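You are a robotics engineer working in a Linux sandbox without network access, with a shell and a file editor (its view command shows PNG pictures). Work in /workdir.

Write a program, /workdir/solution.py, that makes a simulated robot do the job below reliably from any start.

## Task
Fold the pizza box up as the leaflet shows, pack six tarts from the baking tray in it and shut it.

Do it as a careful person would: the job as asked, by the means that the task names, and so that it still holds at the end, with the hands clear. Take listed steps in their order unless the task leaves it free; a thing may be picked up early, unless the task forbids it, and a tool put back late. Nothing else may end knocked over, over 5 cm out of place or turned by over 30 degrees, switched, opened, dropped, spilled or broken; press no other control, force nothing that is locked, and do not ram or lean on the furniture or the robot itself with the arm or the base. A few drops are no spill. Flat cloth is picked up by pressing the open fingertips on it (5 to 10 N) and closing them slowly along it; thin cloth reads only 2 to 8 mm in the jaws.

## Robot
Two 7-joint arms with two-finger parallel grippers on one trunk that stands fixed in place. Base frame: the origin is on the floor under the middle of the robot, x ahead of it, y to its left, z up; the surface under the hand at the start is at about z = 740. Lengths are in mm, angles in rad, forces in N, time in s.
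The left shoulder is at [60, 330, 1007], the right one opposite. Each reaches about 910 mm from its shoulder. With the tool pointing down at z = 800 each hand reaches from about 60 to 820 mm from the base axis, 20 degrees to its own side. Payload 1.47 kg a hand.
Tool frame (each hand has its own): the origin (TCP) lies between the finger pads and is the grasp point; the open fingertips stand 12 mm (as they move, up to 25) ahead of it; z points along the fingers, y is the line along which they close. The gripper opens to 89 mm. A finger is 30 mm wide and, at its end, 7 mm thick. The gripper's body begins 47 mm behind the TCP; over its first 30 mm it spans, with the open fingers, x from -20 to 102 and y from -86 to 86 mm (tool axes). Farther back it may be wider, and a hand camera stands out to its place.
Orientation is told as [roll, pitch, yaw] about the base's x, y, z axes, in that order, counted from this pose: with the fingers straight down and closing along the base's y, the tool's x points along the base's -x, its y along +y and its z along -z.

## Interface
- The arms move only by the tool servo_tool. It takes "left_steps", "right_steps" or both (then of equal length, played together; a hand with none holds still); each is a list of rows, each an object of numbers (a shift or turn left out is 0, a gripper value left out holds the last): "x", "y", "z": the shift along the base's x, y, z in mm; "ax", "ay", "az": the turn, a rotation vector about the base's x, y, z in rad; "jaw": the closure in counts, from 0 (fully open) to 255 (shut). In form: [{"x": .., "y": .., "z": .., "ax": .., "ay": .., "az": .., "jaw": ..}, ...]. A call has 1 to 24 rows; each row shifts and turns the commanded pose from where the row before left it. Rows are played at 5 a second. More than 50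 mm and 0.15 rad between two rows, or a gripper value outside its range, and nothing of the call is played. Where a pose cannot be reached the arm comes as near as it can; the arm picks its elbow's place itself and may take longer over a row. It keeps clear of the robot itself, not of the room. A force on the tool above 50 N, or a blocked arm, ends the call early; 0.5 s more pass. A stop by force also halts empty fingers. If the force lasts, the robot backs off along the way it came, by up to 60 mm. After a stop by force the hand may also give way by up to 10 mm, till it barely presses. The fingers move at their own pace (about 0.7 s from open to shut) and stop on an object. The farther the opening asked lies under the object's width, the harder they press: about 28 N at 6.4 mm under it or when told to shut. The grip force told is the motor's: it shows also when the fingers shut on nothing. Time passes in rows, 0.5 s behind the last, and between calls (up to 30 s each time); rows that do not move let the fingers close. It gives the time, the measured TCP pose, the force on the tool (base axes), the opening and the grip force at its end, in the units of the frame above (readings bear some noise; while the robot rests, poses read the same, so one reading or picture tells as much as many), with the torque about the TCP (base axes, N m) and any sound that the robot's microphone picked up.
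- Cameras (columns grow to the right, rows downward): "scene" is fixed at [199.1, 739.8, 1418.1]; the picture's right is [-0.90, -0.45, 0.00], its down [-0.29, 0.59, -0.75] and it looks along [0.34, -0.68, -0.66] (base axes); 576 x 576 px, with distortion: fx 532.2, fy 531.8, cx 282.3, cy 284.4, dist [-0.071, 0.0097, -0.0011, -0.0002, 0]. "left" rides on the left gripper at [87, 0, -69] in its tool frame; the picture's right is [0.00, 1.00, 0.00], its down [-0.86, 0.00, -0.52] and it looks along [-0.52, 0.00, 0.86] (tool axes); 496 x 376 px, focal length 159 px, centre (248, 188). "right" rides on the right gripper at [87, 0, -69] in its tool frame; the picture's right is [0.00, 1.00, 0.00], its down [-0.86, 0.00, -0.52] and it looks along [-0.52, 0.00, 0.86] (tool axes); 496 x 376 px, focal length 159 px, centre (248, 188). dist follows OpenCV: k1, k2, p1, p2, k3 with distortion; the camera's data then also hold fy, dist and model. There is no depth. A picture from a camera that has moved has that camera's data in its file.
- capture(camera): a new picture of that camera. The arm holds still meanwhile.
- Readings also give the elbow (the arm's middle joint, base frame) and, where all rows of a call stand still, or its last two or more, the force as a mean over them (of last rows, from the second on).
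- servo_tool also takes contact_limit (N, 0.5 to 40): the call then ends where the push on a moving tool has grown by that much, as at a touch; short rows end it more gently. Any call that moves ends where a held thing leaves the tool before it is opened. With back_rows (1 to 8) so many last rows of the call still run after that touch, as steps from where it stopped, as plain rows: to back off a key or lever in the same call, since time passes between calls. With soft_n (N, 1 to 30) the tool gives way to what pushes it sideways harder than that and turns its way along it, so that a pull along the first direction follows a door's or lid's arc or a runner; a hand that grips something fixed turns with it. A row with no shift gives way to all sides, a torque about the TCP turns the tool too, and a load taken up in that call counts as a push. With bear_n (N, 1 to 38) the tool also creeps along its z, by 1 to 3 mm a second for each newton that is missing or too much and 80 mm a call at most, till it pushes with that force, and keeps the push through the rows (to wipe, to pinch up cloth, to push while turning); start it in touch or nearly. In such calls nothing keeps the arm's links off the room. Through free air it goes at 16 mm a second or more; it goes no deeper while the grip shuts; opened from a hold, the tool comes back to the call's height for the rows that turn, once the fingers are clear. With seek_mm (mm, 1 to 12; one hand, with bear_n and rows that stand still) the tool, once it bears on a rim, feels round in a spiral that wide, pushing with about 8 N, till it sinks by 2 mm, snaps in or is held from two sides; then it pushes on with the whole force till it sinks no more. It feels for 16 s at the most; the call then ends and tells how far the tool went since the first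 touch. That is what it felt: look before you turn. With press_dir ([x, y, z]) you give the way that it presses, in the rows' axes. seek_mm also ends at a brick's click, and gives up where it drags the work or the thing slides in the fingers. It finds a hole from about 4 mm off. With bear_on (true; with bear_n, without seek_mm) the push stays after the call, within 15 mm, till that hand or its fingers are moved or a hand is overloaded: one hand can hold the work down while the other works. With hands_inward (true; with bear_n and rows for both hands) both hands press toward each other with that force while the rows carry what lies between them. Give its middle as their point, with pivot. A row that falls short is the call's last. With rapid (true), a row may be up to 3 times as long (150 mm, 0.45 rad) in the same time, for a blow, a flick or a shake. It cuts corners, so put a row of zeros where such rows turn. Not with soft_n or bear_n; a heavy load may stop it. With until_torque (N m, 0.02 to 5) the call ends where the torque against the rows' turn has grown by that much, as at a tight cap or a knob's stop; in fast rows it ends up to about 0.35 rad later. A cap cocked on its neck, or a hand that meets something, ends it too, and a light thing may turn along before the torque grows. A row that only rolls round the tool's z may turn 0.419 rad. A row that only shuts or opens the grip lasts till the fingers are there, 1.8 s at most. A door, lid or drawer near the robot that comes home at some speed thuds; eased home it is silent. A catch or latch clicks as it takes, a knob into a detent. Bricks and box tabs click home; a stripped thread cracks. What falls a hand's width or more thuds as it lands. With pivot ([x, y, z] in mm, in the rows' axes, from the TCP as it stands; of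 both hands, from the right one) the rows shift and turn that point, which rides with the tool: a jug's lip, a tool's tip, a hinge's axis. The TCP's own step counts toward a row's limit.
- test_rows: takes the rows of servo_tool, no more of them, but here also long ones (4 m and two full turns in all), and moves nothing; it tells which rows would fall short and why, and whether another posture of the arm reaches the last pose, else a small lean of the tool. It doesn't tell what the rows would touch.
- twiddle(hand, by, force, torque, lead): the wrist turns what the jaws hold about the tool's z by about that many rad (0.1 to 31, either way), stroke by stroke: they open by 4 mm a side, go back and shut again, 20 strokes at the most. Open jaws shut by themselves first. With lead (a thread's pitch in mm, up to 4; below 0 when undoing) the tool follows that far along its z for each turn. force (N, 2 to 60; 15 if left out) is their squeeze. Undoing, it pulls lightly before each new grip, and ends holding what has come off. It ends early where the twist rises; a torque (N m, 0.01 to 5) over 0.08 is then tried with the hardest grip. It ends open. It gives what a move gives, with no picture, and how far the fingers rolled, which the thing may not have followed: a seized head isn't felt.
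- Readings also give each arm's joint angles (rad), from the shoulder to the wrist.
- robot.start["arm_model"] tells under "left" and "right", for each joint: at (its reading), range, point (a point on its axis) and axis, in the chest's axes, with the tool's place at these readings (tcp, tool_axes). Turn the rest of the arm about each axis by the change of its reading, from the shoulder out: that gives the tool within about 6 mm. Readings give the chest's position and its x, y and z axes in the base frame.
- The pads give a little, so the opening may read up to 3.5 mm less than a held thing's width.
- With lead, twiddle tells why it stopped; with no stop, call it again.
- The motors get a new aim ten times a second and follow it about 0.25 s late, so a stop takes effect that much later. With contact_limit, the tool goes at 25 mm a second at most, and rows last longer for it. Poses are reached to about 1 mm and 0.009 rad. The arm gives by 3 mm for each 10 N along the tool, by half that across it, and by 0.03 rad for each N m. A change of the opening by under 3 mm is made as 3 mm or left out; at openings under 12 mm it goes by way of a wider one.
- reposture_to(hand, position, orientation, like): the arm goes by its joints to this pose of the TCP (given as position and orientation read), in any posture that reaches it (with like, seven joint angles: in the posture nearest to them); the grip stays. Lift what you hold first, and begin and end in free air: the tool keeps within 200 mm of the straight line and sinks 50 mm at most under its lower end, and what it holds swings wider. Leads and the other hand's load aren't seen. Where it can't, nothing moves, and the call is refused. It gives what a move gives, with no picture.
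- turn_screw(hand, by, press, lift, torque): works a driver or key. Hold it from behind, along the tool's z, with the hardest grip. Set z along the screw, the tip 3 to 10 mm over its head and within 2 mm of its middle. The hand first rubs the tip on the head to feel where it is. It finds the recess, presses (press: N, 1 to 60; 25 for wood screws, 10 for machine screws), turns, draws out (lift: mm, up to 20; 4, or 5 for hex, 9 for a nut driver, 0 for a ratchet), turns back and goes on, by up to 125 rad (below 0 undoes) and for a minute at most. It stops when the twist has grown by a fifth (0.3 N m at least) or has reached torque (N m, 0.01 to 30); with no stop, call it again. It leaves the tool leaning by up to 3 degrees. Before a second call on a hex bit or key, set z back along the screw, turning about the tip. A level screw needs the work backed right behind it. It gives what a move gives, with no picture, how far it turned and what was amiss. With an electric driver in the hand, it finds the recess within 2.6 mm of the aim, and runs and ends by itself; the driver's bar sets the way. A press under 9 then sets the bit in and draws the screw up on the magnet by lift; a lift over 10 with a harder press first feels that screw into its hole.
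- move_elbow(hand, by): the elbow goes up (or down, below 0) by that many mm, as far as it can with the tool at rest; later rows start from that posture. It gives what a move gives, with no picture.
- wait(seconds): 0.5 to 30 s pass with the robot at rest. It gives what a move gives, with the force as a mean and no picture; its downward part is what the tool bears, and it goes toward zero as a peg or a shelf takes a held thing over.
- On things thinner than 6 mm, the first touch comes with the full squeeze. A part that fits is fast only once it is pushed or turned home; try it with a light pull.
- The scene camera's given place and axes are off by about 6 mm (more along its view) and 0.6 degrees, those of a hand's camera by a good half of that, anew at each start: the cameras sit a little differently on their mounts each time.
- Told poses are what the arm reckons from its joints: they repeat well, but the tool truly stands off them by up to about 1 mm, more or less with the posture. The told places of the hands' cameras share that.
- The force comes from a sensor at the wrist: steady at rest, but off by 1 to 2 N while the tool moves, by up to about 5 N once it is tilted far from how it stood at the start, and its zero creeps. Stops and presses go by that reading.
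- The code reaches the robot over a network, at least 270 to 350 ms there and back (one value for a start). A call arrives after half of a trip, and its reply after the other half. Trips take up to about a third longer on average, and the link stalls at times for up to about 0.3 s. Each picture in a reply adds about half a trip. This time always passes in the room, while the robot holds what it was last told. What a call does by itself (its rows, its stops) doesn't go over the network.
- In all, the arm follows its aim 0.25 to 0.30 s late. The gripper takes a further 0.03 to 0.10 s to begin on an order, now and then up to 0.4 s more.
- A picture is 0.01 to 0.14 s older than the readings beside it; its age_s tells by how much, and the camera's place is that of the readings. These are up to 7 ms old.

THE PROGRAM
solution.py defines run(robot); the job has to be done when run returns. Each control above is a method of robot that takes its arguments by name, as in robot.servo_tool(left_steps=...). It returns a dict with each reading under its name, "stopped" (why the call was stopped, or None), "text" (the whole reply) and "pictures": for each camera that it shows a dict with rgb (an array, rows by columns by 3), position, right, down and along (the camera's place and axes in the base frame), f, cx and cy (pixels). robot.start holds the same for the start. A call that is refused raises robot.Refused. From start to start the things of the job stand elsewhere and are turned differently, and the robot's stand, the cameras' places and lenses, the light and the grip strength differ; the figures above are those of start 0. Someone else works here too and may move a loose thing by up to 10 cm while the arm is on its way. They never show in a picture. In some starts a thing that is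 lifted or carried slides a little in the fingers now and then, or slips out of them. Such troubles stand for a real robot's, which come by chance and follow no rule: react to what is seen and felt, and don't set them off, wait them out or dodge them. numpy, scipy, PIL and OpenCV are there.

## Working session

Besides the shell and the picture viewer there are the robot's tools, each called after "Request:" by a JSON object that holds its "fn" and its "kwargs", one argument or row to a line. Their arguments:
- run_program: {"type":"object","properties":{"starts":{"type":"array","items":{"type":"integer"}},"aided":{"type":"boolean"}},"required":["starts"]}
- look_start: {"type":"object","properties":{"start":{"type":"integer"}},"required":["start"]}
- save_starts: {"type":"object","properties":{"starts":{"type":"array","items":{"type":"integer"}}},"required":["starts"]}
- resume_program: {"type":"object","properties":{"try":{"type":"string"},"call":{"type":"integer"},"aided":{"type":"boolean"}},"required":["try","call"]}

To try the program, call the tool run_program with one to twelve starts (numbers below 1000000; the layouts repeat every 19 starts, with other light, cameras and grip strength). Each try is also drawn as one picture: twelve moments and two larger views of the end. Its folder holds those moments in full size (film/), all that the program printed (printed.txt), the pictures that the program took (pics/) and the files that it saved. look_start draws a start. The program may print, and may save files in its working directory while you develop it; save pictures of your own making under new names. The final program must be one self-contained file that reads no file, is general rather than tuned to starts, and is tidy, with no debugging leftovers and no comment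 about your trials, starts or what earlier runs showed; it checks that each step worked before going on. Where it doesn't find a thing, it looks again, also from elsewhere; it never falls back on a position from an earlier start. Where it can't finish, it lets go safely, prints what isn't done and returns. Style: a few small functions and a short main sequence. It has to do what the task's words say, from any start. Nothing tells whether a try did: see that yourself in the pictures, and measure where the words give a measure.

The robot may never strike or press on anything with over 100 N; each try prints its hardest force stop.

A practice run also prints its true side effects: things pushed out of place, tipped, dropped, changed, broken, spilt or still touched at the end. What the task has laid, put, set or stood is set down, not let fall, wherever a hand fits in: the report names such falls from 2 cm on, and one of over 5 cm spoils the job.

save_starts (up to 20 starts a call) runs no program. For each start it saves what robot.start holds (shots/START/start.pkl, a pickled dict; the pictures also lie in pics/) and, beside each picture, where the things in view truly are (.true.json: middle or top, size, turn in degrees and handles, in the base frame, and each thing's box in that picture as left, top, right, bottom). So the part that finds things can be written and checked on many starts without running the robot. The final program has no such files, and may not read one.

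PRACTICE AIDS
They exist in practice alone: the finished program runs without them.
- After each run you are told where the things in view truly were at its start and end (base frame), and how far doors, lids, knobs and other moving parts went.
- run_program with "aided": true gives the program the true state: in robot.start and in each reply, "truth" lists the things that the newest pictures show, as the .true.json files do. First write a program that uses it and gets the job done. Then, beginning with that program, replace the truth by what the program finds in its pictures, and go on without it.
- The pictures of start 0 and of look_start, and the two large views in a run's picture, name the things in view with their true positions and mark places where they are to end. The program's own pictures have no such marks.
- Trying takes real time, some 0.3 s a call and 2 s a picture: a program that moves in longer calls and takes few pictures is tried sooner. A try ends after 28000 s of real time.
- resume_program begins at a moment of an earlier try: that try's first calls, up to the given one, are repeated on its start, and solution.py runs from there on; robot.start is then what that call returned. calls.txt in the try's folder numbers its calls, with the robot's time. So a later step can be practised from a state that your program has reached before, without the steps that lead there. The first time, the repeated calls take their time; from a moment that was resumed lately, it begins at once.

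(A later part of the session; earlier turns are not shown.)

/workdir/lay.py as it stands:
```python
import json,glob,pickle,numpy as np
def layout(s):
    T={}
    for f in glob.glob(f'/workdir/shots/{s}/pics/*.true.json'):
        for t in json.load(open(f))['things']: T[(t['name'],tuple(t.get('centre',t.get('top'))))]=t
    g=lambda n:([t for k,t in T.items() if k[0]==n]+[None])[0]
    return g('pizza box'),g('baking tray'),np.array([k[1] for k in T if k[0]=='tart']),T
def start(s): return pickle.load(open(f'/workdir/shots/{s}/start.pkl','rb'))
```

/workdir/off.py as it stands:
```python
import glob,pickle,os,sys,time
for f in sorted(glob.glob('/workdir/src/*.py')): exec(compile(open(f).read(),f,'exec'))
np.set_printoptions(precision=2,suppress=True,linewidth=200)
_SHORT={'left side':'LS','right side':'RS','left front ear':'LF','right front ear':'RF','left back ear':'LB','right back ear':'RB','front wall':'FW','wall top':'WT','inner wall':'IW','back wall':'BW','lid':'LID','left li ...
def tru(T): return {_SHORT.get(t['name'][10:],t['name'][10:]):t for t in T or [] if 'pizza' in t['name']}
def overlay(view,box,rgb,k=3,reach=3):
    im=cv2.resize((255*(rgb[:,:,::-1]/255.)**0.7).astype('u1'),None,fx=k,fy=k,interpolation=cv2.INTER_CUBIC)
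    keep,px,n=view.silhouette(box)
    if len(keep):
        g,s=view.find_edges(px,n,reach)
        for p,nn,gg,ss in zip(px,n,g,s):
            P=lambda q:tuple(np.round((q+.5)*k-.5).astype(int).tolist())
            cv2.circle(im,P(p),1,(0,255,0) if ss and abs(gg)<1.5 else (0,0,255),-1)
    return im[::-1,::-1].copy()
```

```bash
cd /workdir && ls && wc -l src/* dev.py mk off.py lay.py && cat src/a_base.py src/b_model.py
```

```text
dev.py
exp
geo.py
lay.py
lg
lib0.py
lib1.py
mk
mont
off.py
pics
runs
shots
solution.py
src
start0
tmp
  180 src/a_base.py
   98 src/b_model.py
  225 src/c_vision.py
  100 src/d_job.py
  239 src/e_fold.py
  233 src/f_lid.py
   64 dev.py
    3 mk
   14 off.py
    8 lay.py
 1164 total
"""Fold a pizza box from its flat blank, pack six tarts in it and shut it.

Lengths are in mm, angles in degrees and forces in N. The box frame has its origin on the table
under the middle of the bottom panel: u runs across the box, v from the front wall to the lid.
"""
import re
from dataclasses import dataclass, field, replace
from typing import NamedTuple

import cv2
import numpy as np
from scipy.spatial.transform import Rotation

HANDS = ("left", "right")
SHOULDER = {"left": np.array([60.0, 330.0]), "right": np.array([60.0, -330.0])}
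TABLE = 740.0
UP = np.array([0.0, 0.0, 1.0])
OPEN = 88.7              # the widest opening of the jaws
SLACK = 8.7              # a narrow opening at which empty jaws never squeeze
FINGER = 15.0            # half a finger's width


class Trouble(Exception):
    """A step cannot be finished."""


# ---------------------------------------------------------------------------------- geometry

def sin(angle):
    return np.sin(np.radians(angle))


def cos(angle):
    return np.cos(np.radians(angle))


def turn(axis, angle):
    return Rotation.from_euler(axis, angle, degrees=True).as_matrix()


def attitude(yaw, roll=0.0, pitch=0.0):
    """Tool axes: fingers down, turned by yaw, then tipped towards +y (roll) and -x (pitch)."""
    return turn("y", pitch) @ turn("x", roll) @ turn("z", yaw) @ np.diag([-1.0, 1.0, -1.0])


def tip_length(opening):
    """How far the fingertips stand ahead of the TCP."""
    return np.sqrt(55.0 ** 2 - (opening / 2 - 9) ** 2) - 30.1


class Pose(NamedTuple):
    tcp: np.ndarray
    axes: np.ndarray
    opening: float

    def shifted(self, by):
        return self._replace(tcp=self.tcp + by)

    def opened(self, opening):
        return self._replace(opening=opening)

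    @property
    def tip(self):
        return self.tcp + self.axes[:, 2] * tip_length(self.opening)


def tip_at(point, axes, opening=SLACK, aside=0.0):
    """The pose that has the fingertips' middle, or the spot `aside` along the tool's y, at point."""
    return Pose(point - axes @ [0.0, aside, tip_length(opening)], axes, opening)


def between(start, end, step, count=None):
    """The poses of the rows from start to end."""
    twist = Rotation.from_matrix(end.axes @ start.axes.T).as_rotvec()
    shift = end.tcp - start.tcp
    needed = max(np.linalg.norm(shift) / step, np.linalg.norm(twist) / 0.12, count or 1)
    shares = np.linspace(0, 1, int(np.ceil(needed)) + 1)[1:]
    return [Pose(start.tcp + shift * s, Rotation.from_rotvec(twist * s).as_matrix() @ start.axes,
                 end.opening) for s in shares]


# -------------------------------------------------------------------------------------- arms

class Arms:
    """Both arms, moved through absolute poses."""

    JOINT_GIVE = np.array([1.7, 1.15, 1.2, 1.45, 0.9, 0.4, 0.0]) * 1e-6   # rad for each N mm

    def __init__(self, robot):
        self.robot, self.now, self.model = robot, robot.start, robot.start["arm_model"]
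        self.aim = {hand: self.pose(hand) for hand in HANDS}
        self.heard = ""

    def pose(self, hand):
        axes = Rotation.from_euler("xyz", self.now[hand + "_orientation"]).as_matrix()
        return Pose(np.array(self.now[hand + "_position"], float), axes @ attitude(0),
                    self.width(hand))

    def width(self, hand):
        return float(self.now[hand + "_width"])

    def force(self, hand):
        return np.array(self.now[hand + "_wrist_force"], float)

    def give(self, hand):
        """The matrix that tells how far the tool yields to a force in the present posture."""
        model = self.model[hand]
        axes, shift, joints = np.eye(3), np.zeros(3), []
        for axis, point, zero, angle in zip(np.array(model["axis"]), np.array(model["point"]),
                                            model["at"], self.now[hand + "_joint angles"]):
            joints.append((axes @ axis, axes @ point + shift))
            bend = Rotation.from_rotvec(axis * (angle - zero)).as_matrix()
            axes, shift = axes @ bend, shift + axes @ (point - bend @ point)
        tcp = axes @ np.array(model["tcp"]) + shift
        levers = np.array([np.cross(axis, tcp - point) for axis, point in joints])
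        return levers.T @ (self.JOINT_GIVE[:, None] * levers) + 0.18 * np.eye(3)

    def wait(self, seconds):
        self.note(self.robot.wait(seconds=seconds))

    def note(self, reply):
        self.now = reply
        self.heard += reply.get("heard") or ""

    def rows(self, hand, poses):
        rows, last = [], self.aim[hand]
        for pose in poses:
            twist = Rotation.from_matrix(pose.axes @ last.axes.T).as_rotvec()
            row = dict(zip(("x", "y", "z", "ax", "ay", "az"),
                           np.r_[pose.tcp - last.tcp, twist].tolist()))
            row["jaw"] = int(np.clip(round(255 * (1 - pose.opening / OPEN)), 0, 255))
            rows.append(row)
            last = pose
        return rows

    def move(self, paths, step=40.0, count=None, touch=None):
        """Move the hands along their lists of poses, in `count` rows or more to each pose.

        With `touch` the move ends where the push has grown by so much; it then returns False.
        """
        plan = {}
        for hand, path in paths.items():
            plan[hand] = [pose for start, end in zip([self.aim[hand]] + path, path)
                          for pose in between(start, end, step, count)]
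        while any(plan.values()):
            size = min(24, max(len(poses) for poses in plan.values()))
            batch = {hand: (poses + (poses or [self.aim[hand]])[-1:] * size)[:size]
                     for hand, poses in plan.items()}
            steps = {hand + "_steps": self.rows(hand, poses) for hand, poses in batch.items()}
            self.note(self.robot.servo_tool(**steps, **({"contact_limit": touch} if touch else {})))
            stop = self.now["stopped"]
            if not stop:
                self.aim.update({hand: poses[-1] for hand, poses in batch.items()})
                plan = {hand: poses[size:] for hand, poses in plan.items()}
                continue
            done = int((re.findall(r"row (\d+)", stop) or [1])[0]) - 1
            rest = {hand: (plan.get(hand) or [self.aim[hand]]) for hand in HANDS}
            rest = {hand: poses[done:] or poses[-1:] for hand, poses in rest.items()}
            self.aim = {hand: self.pose(hand).opened(rest[hand][0].opening) for hand in HANDS}
            if "held thing left" not in stop:
                if touch:
                    return False
                raise Trouble("a move was stopped: " + stop)
            plan = {hand: between(self.aim[hand], poses[0], 20.0) + poses[1:]
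                    for hand, poses in rest.items()}
        for hand in paths:
            loaded = np.linalg.norm(self.force(hand)) > 6
            if np.linalg.norm(self.pose(hand).tcp - self.aim[hand].tcp) > (45 if loaded else 8):
                self.aim[hand] = self.pose(hand).opened(self.aim[hand].opening)
                raise Trouble("the %s hand does not reach its place" % hand)
        return True

    def go(self, hand, *path, **options):
        return self.move({hand: list(path)}, **options)

    def settle(self, hand, *path, **options):
        """Move through free air, and count further moves from where the hand then reads."""
        self.go(hand, *path, path[-1], **options)
        self.aim[hand] = self.aim[hand]._replace(tcp=self.pose(hand).tcp)


# ----------------------------------------------------------------------------------- the box

CARD = 2.7               # thickness
HALF_U, HALF_V = 96.5, 101.5          # the creases round the bottom panel
SIDE_EDGE, EAR_CREASE = 142.0, 98.5
TOP_CREASE, INNER_CREASE, FRONT_EDGE = -146.4, -153.4, -197.0
LID_CREASE, WING_CREASE, FLAP_CREASE, FLAP_EDGE = 146.9, 91.4, 340.0, 378.0
RIM = 47.8               # height of the finished front wall
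TART, TART_TOP = 52.0, 23.0           # a tart's width, and its rim's height over the table
NEAR, FAR = -1, 1        # the signs of u
FRONT, BACK = -1, 1      # the signs of v


class Panel(NamedTuple):
    parent: object
    crease: tuple        # a point of the crease, on the flat blank
    axis: tuple          # the panel folds up about this direction
    outline: list


def strip(start, end, half, half_at_end=None):
    far = half_at_end or half
    return [(-half, start), (half, start), (far, end), (-far, end)]


def blank_panels():
    panels = {
        "bottom": Panel(None, (0, 0), (1, 0), strip(-HALF_V, HALF_V, HALF_U)),
        "front": Panel("bottom", (0, -HALF_V), (-1, 0), strip(-HALF_V, TOP_CREASE, 97.5)),
        "top": Panel("front", (0, TOP_CREASE), (-1, 0), strip(TOP_CREASE, INNER_CREASE, 94.5)),
        "inner": Panel("top", (0, INNER_CREASE), (-1, 0), strip(INNER_CREASE, FRONT_EDGE, 94, 91.5)),
        "back": Panel("bottom", (0, HALF_V), (1, 0), strip(HALF_V, LID_CREASE, 97)),
        "lid": Panel("back", (0, LID_CREASE), (1, 0), strip(LID_CREASE, FLAP_CREASE, 92.5)),
        "flap": Panel("lid", (0, FLAP_CREASE), (1, 0), strip(FLAP_CREASE, FLAP_EDGE, 88, 76))}
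    side = [(HALF_U, -EAR_CREASE), (SIDE_EDGE, -EAR_CREASE), (SIDE_EDGE, EAR_CREASE),
            (HALF_U, EAR_CREASE)]
    wing = [(91.4, 153.5), (98.5, 154), (106.4, 159), (115.4, 169), (122.4, 180), (129.6, 193.5),
            (129.6, 320.5), (91.4, 334)]
    tab = [(37, FRONT_EDGE), (38.5, -200), (69.5, -200), (71, FRONT_EDGE)]
    for su in (NEAR, FAR):
        for name, parent, crease, outline in (("side", "bottom", HALF_U, side),
                                              ("wing", "lid", WING_CREASE, wing),
                                              ("tab", "inner", 0, tab)):
            panels[name, su] = Panel(parent, (su * crease, 0), (0, -su),
                                     [(su * u, v) for u, v in outline])
        for sv, end in ((FRONT, 157.2), (BACK, 151.8)):
            ear = [(100, EAR_CREASE), (140.4, EAR_CREASE), (140.4, end - 19), (130.5, end), (100, end)]
            panels["ear", su, sv] = Panel(("side", su), (0, sv * EAR_CREASE), (sv, 0),
                                          [(su * u, sv * v) for u, v in ear])
    return panels


PANELS = blank_panels()


@dataclass(frozen=True)
class Box:
    """Where the box is, how far it is tipped over its front edge, and its creases' angles."""
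    x: float
    y: float
    yaw: float
    tilt: float = 0.0
    folds: dict = field(default_factory=dict)

    def folded(self, folds):
        return replace(self, folds={**self.folds, **folds})

    def fold(self, name):
        return self.folds.get(name, 0.0)

    @property
    def axes(self):
        return turn("z", self.yaw) @ turn("x", self.tilt)

    def way(self, u, v, h=0.0):
        return self.axes @ [u, v, h]

    def at(self, u, v, h=0.0):
        edge = HALF_V + CARD / 2
        return [self.x, self.y, TABLE] + turn("z", self.yaw) @ [0, -edge, 0] + self.way(u, v + edge, h)

    def facing(self, yaw, roll=0.0, pitch=0.0):
        return self.axes @ attitude(yaw, roll, pitch)

    def panel(self, name):
        """The axes and origin that carry a point of the flat blank's middle plane to its place."""
        parent, crease, axis, _ = PANELS[name]
        if parent is None:
            return self.axes, self.at(0, 0, CARD / 2)
        axes, origin = self.panel(parent)
        bend = Rotation.from_rotvec(np.radians(self.fold(name)) * np.r_[axis, 0]).as_matrix()
        return axes @ bend, origin + axes @ (np.eye(3) - bend) @ np.r_[crease, 0]

    def on(self, name, u, v, h=0.0):
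        axes, origin = self.panel(name)
        return origin + axes @ [u, v, h]
```

```bash
cd /workdir && cat src/c_vision.py src/d_job.py
```

```text
# ------------------------------------------------------------------------------------ vision

def edge_samples(outline, spacing=6.0):
    """Points along an outline, each with a neighbour that has the panel on its left."""
    corners = np.array(outline, float)
    if cv2.contourArea(corners.astype("f4"), oriented=True) < 0:
        corners = corners[::-1]
    pairs = []
    for start, end in zip(corners, np.roll(corners, -1, axis=0)):
        length = np.linalg.norm(end - start)
        count = max(1, int(length / spacing))
        for share in (np.arange(count) + 0.5) / count:
            point = start + (end - start) * share
            pairs.append((point, point + (end - start) / length))
    return np.array(pairs)


SAMPLES = {name: edge_samples(panel.outline) for name, panel in PANELS.items()}


def within(outline, points):
    """Which of the points lie within a convex outline."""
    corners = np.array(outline, float)
    edges = np.roll(corners, -1, axis=0) - corners
    offsets = points[:, None] - corners
    sides = edges[:, 0] * offsets[..., 1] - edges[:, 1] * offsets[..., 0]
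    return (sides >= 0).all(1) | (sides <= 0).all(1)


@dataclass
class Camera:
    """What is learnt of a hand's camera: its mount's error (mm, degrees) and the card's warmth."""
    mount: np.ndarray
    card: float


def warmth(rgb):
    """log(red / blue), which tells card and tarts from the table and the robot in any shade."""
    return np.log(rgb[..., 0] / rgb[..., 2])


def smooth(picture):
    return cv2.GaussianBlur(np.asarray(picture["rgb"], "f4"), (0, 0), 0.7) + 2.0


def new_camera(picture):
    white_gripper = smooth(picture)[-25:, 170:330]
    return Camera(np.zeros(6), float(np.median(warmth(white_gripper))) + 0.52)


class View:
    """A picture of a hand's camera."""

    CONTRAST = 0.3       # the card is at least so much warmer than the table

    def __init__(self, picture, camera):
        self.camera, self.rgb = camera, smooth(picture)
        self.told_place = np.array(picture["position"], float)
        self.told_axes = np.array([picture[key] for key in ("right", "down", "along")], float)
        self.focal, self.centre = picture["f"], np.array([picture["cx"], picture["cy"]]) - 0.5
        self.warmth = warmth(self.rgb) - camera.card
        self.card = np.clip(1 + self.warmth / self.CONTRAST, 0, 1)
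        self.excess = self.rgb[..., 0] - np.exp(camera.card - 0.4).astype("f4") * self.rgb[..., 2]

    def pose(self):
        """The camera's place and axes, corrected for its mount."""
        mount = self.camera.mount
        return (self.told_place + mount[:3] @ self.told_axes,
                Rotation.from_rotvec(np.radians(mount[3:])).as_matrix() @ self.told_axes)

    def project(self, points):
        place, axes = self.pose()
        local = (points - place) @ axes.T
        return self.centre + self.focal * local[..., :2] / np.maximum(local[..., 2:], 1.0)

    def shows(self, pixels, margin=2):
        return ((pixels > margin) & (pixels < 2 * self.centre - margin)).all(-1)

    def read(self, image, pixels):
        pixels = np.clip(pixels, -9, 9999).astype("f4").reshape(len(pixels), -1, 2)
        return cv2.remap(image, pixels, None, cv2.INTER_LINEAR, borderMode=cv2.BORDER_REPLICATE)

    def faces(self, box):
        """For each panel the axes and origin of the face that is turned to the camera."""
        place, faces = self.pose()[0], {}
        for name in PANELS:
            axes, origin = box.panel(name)
            lift = np.clip((place - origin) @ axes[:, 2], -CARD / 2, CARD / 2)
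            faces[name] = axes, origin + axes[:, 2] * lift
        return faces

    def covers(self, box, pixels):
        """Which of the pixels the box would cover."""
        place, axes = self.pose()
        rays = np.c_[(pixels - self.centre) / self.focal, np.ones(len(pixels))] @ axes
        covered = np.zeros(len(pixels), bool)
        for name, (face, origin) in self.faces(box).items():
            eye, local = (place - origin) @ face, rays @ face
            depth = -eye[2] / np.where(np.abs(local[:, 2]) < 1e-9, 1e-9, local[:, 2])
            covered |= (depth > 0) & within(PANELS[name].outline, eye[:2] + local[:, :2] * depth[:, None])
        return covered

    def edge_points(self, box):
        """The places of all edge samples, each with its neighbour."""
        return np.concatenate([origin + SAMPLES[name] @ axes[:, :2].T
                               for name, (axes, origin) in self.faces(box).items()])

    def edges(self, box):
        return self.project(self.edge_points(box))

    def silhouette(self, box):
        """The samples on the box's expected outline: their numbers, pixels and outward normals."""
        edges = self.edges(box)
        pixels, along = edges[:, 0], edges[:, 1] - edges[:, 0]
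        normals = along[:, ::-1] * [1, -1] / (np.linalg.norm(along, axis=1, keepdims=True) + 1e-9)
        probes = pixels + normals * np.array([-4.0, -1.0, 1.0, 4.0])[:, None, None]
        covered = self.covers(box, probes.reshape(-1, 2)).reshape(4, -1)
        keep = (covered[0] == covered[1]) & (covered[2] == covered[3]) & (covered[0] != covered[3])
        keep = np.flatnonzero(keep & self.shows(pixels, 5))
        return keep, pixels[keep], normals[keep] * np.where(covered[0, keep], 1, -1)[:, None]

    def find_edges(self, pixels, normals, reach):
        """How far along each normal the card ends, and whether such an edge is seen at all."""
        offsets = np.arange(-reach - 3, reach + 3.1, 0.5)
        lines = pixels[:, None] + normals[:, None] * offsets[:, None]
        steps = cv2.filter2D(self.read(self.card, lines), -1, np.array([[1.0] * 6 + [0] + [-1.0] * 6]) / 6)
        steps[:, :6] = steps[:, -6:] = 0
        best = (steps - 0.15 * np.abs(offsets) / reach).argmax(1)
        slope = np.maximum(-np.gradient(self.read(self.excess, lines), axis=1), 0) ** 2
        slope *= np.abs(np.arange(len(offsets)) - best[:, None]) <= 4
        return slope @ offsets / (slope.sum(1) + 1e-9), steps[np.arange(len(best)), best] > 0.35


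def fit(views, box, creases=(), cameras=(), reaches=(12, 12, 6, 3, 3)):
    """Fit the box's outline to the views: its place, these creases, and if asked the mounts.

    Returns the box and the share of its outline that was seen where it should be.
    """
    guess = np.r_[box.x, box.y, box.yaw, [box.fold(name) for name in creases], np.zeros(6 * len(cameras))]
    spread = np.r_[30, 30, 8, [15] * len(creases), [5, 5, 5, 0.6, 0.6, 0.6] * len(cameras)]

    def apply(values):
        for camera, mount in zip(cameras, values[3 + len(creases):].reshape(-1, 6)):
            camera.mount = mount
        return replace(box, x=values[0], y=values[1], yaw=values[2]).folded(dict(zip(creases, values[3:])))

    def heights(values, outlines):
        trial = apply(values)
        return np.concatenate([(view.edges(trial)[keep, 0] * normals).sum(1)
                               for view, (keep, _, normals) in zip(views, outlines)])

    values = np.concatenate([guess[:3 + len(creases)]] + [camera.mount for camera in cameras])
    for reach in reaches:
        outlines = [view.silhouette(apply(values)) for view in views]
        if min(len(keep) for keep, _, _ in outlines) < 10:
            return box, 0.0
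        gaps, seen = map(np.concatenate, zip(*[view.find_edges(pixels, normals, reach)
                                               for view, (_, pixels, normals) in zip(views, outlines)]))
        base = heights(values, outlines)
        slopes = np.array([heights(values + 0.01 * unit, outlines) - base for unit in np.eye(len(values))]).T / 0.01
        change = np.zeros(len(values))
        for scale in np.geomspace(reach, reach / 5, 6):
            weights = seen / (1 + ((gaps - slopes @ change) / scale) ** 2) ** 2
            change = np.linalg.solve(slopes.T @ (weights[:, None] * slopes) + np.diag(4 / spread ** 2),
                                     slopes.T @ (weights * gaps) + 4 * (guess - values) / spread ** 2)
        values = values + change
    return apply(values), np.mean(seen & (np.abs(gaps - slopes @ change) < 1.5))


def search(view, box, span=130.0, swing=36.0):
    """The place within `span` and `swing` of this one where the box's outline shows best."""
    keep, _, normals = view.silhouette(box)
    if len(keep) < 10:
        return box
    place, axes = view.pose()
    points = view.edge_points(box)[keep[::2], 0]
    across = np.cross(np.cross(points - place, normals[::2] @ axes[:2]), points - place)
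    across *= 12 / np.linalg.norm(across, axis=1, keepdims=True)
    probes = np.r_[points - across, points + across] - [box.x, box.y, 0]
    steps = np.arange(-span, span + 1, 10.0)
    spots = np.array([[box.x + x, box.y + y, 0] for x in steps for y in steps])
    best = (-np.inf, box)
    for yaw in np.arange(-swing, swing + 1, 4.0):
        pixels = view.project(spots[:, None] + probes @ turn("z", yaw).T)
        card = (view.read(view.card, pixels) - 0.5) * view.shows(pixels)
        score = card[:, :len(points)].sum(1) - card[:, len(points):].sum(1)
        x, y, _ = spots[score.argmax()]
        if score.max() > best[0]:
            best = (score.max(), replace(box, x=x, y=y, yaw=box.yaw + yaw))
    return best[1]


def likeliest_fold(view, box, name):
    """The box with this crease at the angle that explains the picture best, the expected if in doubt."""
    pixels = np.mgrid[2:view.card.shape[1]:4, 2:view.card.shape[0]:4].reshape(2, -1).T.astype(float)
    card = view.read(view.card, pixels)[:, 0] > 0.5
    trials = [box] + [box.folded({name: float(angle)}) for angle in range(-10, 121, 10)]
    misses = [np.sum(view.covers(trial, pixels) != card) for trial in trials]
    misses[0] -= 12
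    return trials[int(np.argmin(misses))]


def find_tarts(view, middle, span, height=TABLE + TART_TOP):
    """The middles of the tarts' tops that the view shows within `span` of a place."""
    cell = max(1.0, span / 150)
    steps = np.arange(-span, span + 0.1, cell)
    grid = np.stack(np.broadcast_arrays(middle[0] + steps[:, None], middle[1] + steps, height), -1)
    pixels = view.project(grid)
    pastry = (np.clip(view.read(view.warmth, pixels), -0.15, 0.35) * view.shows(pixels)).astype("f4")
    around = np.arange(-int(34 / cell), int(34 / cell) + 1) * cell
    radius = np.hypot(*np.meshgrid(around, around))

    def mean(inner, outer):
        ring = ((radius >= inner) & (radius < outer)).astype("f4")
        return cv2.filter2D(pastry, -1, ring / ring.sum())

    score = (mean(18, TART / 2) - mean(TART / 2, 34)) * (mean(0, TART / 2) > 0.17)
    tarts = []
    while score.max() > 0.12:
        peak = grid[np.unravel_index(score.argmax(), score.shape)]
        tarts.append(peak)
        score[np.linalg.norm(grid - peak, axis=-1) < 0.85 * TART] = 0
    return tarts


# ----------------------------------------------------------------------------------- looking

class Job:
    """The robot, its cameras and what is known of the box and the tray."""

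    def __init__(self, robot):
        self.robot, self.arms = robot, Arms(robot)
        self.cameras = {hand: new_camera(robot.start["pictures"][hand]) for hand in HANDS}
        self.box = None
        self.tarts = []

    def view(self, hand, pose=None):
        if pose is not None:
            self.arms.go(hand, pose, pose)
        return View(self.robot.capture(camera=hand)["pictures"][hand], self.cameras[hand])

    def lookouts(self, hand):
        """Poses from which this hand sees the box, the best first."""
        box = self.box
        high = 270 if box.fold("back") > 15 else 150
        v = 130 if hand == "left" else -110
        return [Pose(box.at(u, v + dv, high + dh), box.facing(180), SLACK)
                for u, dv, dh in ((-40, 0, 0), (0, -20, 70), (-70, 30, 120))]

    def measure(self, hand, *creases):
        """Look at the box and bring its place and these creases' angles up to date."""
        for pose in self.lookouts(hand):
            view = self.view(hand, pose)
            for start in (lambda: self.box, lambda: search(view, self.box)):
                box, share = fit([view], start())
                for name in creases:
                    box = likeliest_fold(view, box, name)
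                box, share = fit([view], box, creases, reaches=(8, 6, 3, 3))
                if share > 0.5:
                    self.box = box
                    return box
        raise Trouble("the box is not to be seen")


def attempts(what, count=3):
    """Count tries at a step; the caller leaves the loop once the step has worked."""
    yield from range(count)
    raise Trouble(what)


def find_blank(job):
    camera, guess = job.cameras["left"], Box(540, 220, 0)
    view = View(job.robot.start["pictures"]["left"], camera)
    for x, y in ((450, 250), (550, 100), (500, 400), (None, None)):
        box, share = fit([view], search(view, guess, 240, 72), cameras=[camera])
        if share > 0.6:
            job.box = box
            return
        camera.mount = np.zeros(6)
        if x is not None:
            view = job.view("left", Pose(np.array([x, y, TABLE + 300]), attitude(0), OPEN))
    raise Trouble("the blank is not to be seen")


def find_tray(job):
    """Find the tarts, from above those that show in the first pictures."""
    middle = np.array([600.0, -120.0, TABLE])
    for hand in HANDS:
        seen = find_tarts(View(job.robot.start["pictures"][hand], job.cameras[hand]), middle, 300)
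        if len(seen) >= 4:
            middle = np.r_[np.median(seen, axis=0)[:2], TABLE]
    job.tarts = []
    for shift in ((-60, 0, 220), (-60, -80, 220), (-60, 80, 220), (-140, 0, 300)):
        view = job.view("right", Pose(middle + shift, attitude(-90), OPEN))
        job.tarts += [tart for tart in find_tarts(view, middle, 250)
                      if all(np.linalg.norm(tart - other) > 40 for other in job.tarts)]
        if len(job.tarts) >= 6:
            return
    raise Trouble("six tarts are not to be seen")


def tray_edge(job):
    """The y of the tray's edge on the box's side."""
    return max(tart[1] for tart in job.tarts) + 45


def calibrate(job):
    """Learn how the cameras sit on the hands, from views of the flat blank."""
    arms = job.arms
    for _ in attempts("the cameras' views of the blank do not agree"):
        box = job.box
        views = []
        for yaw, u in ((90, 0), (135, -20), (180, 0)):
            arms.move({"left": [Pose(box.at(u, 150, 130), box.facing(yaw), SLACK)] * 2,
                       "right": [Pose(box.at(u, -130, 130), box.facing(-yaw), SLACK)] * 2})
            views += [job.view(hand) for hand in HANDS]
        box, _ = fit(views[-2:-1], search(views[-2], box))
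        job.box, share = fit(views, box, cameras=list(job.cameras.values()), reaches=(16, 12, 8, 6, 3, 3))
        if share > 0.6:
            break
    for view in views[-2:]:
        bottom = np.array([job.box.at(u, v) for u in (-50, 0, 50) for v in (-50, -25, 0, 25, 50)])
        view.camera.card += float(np.median(view.read(view.warmth, view.project(bottom))))
```

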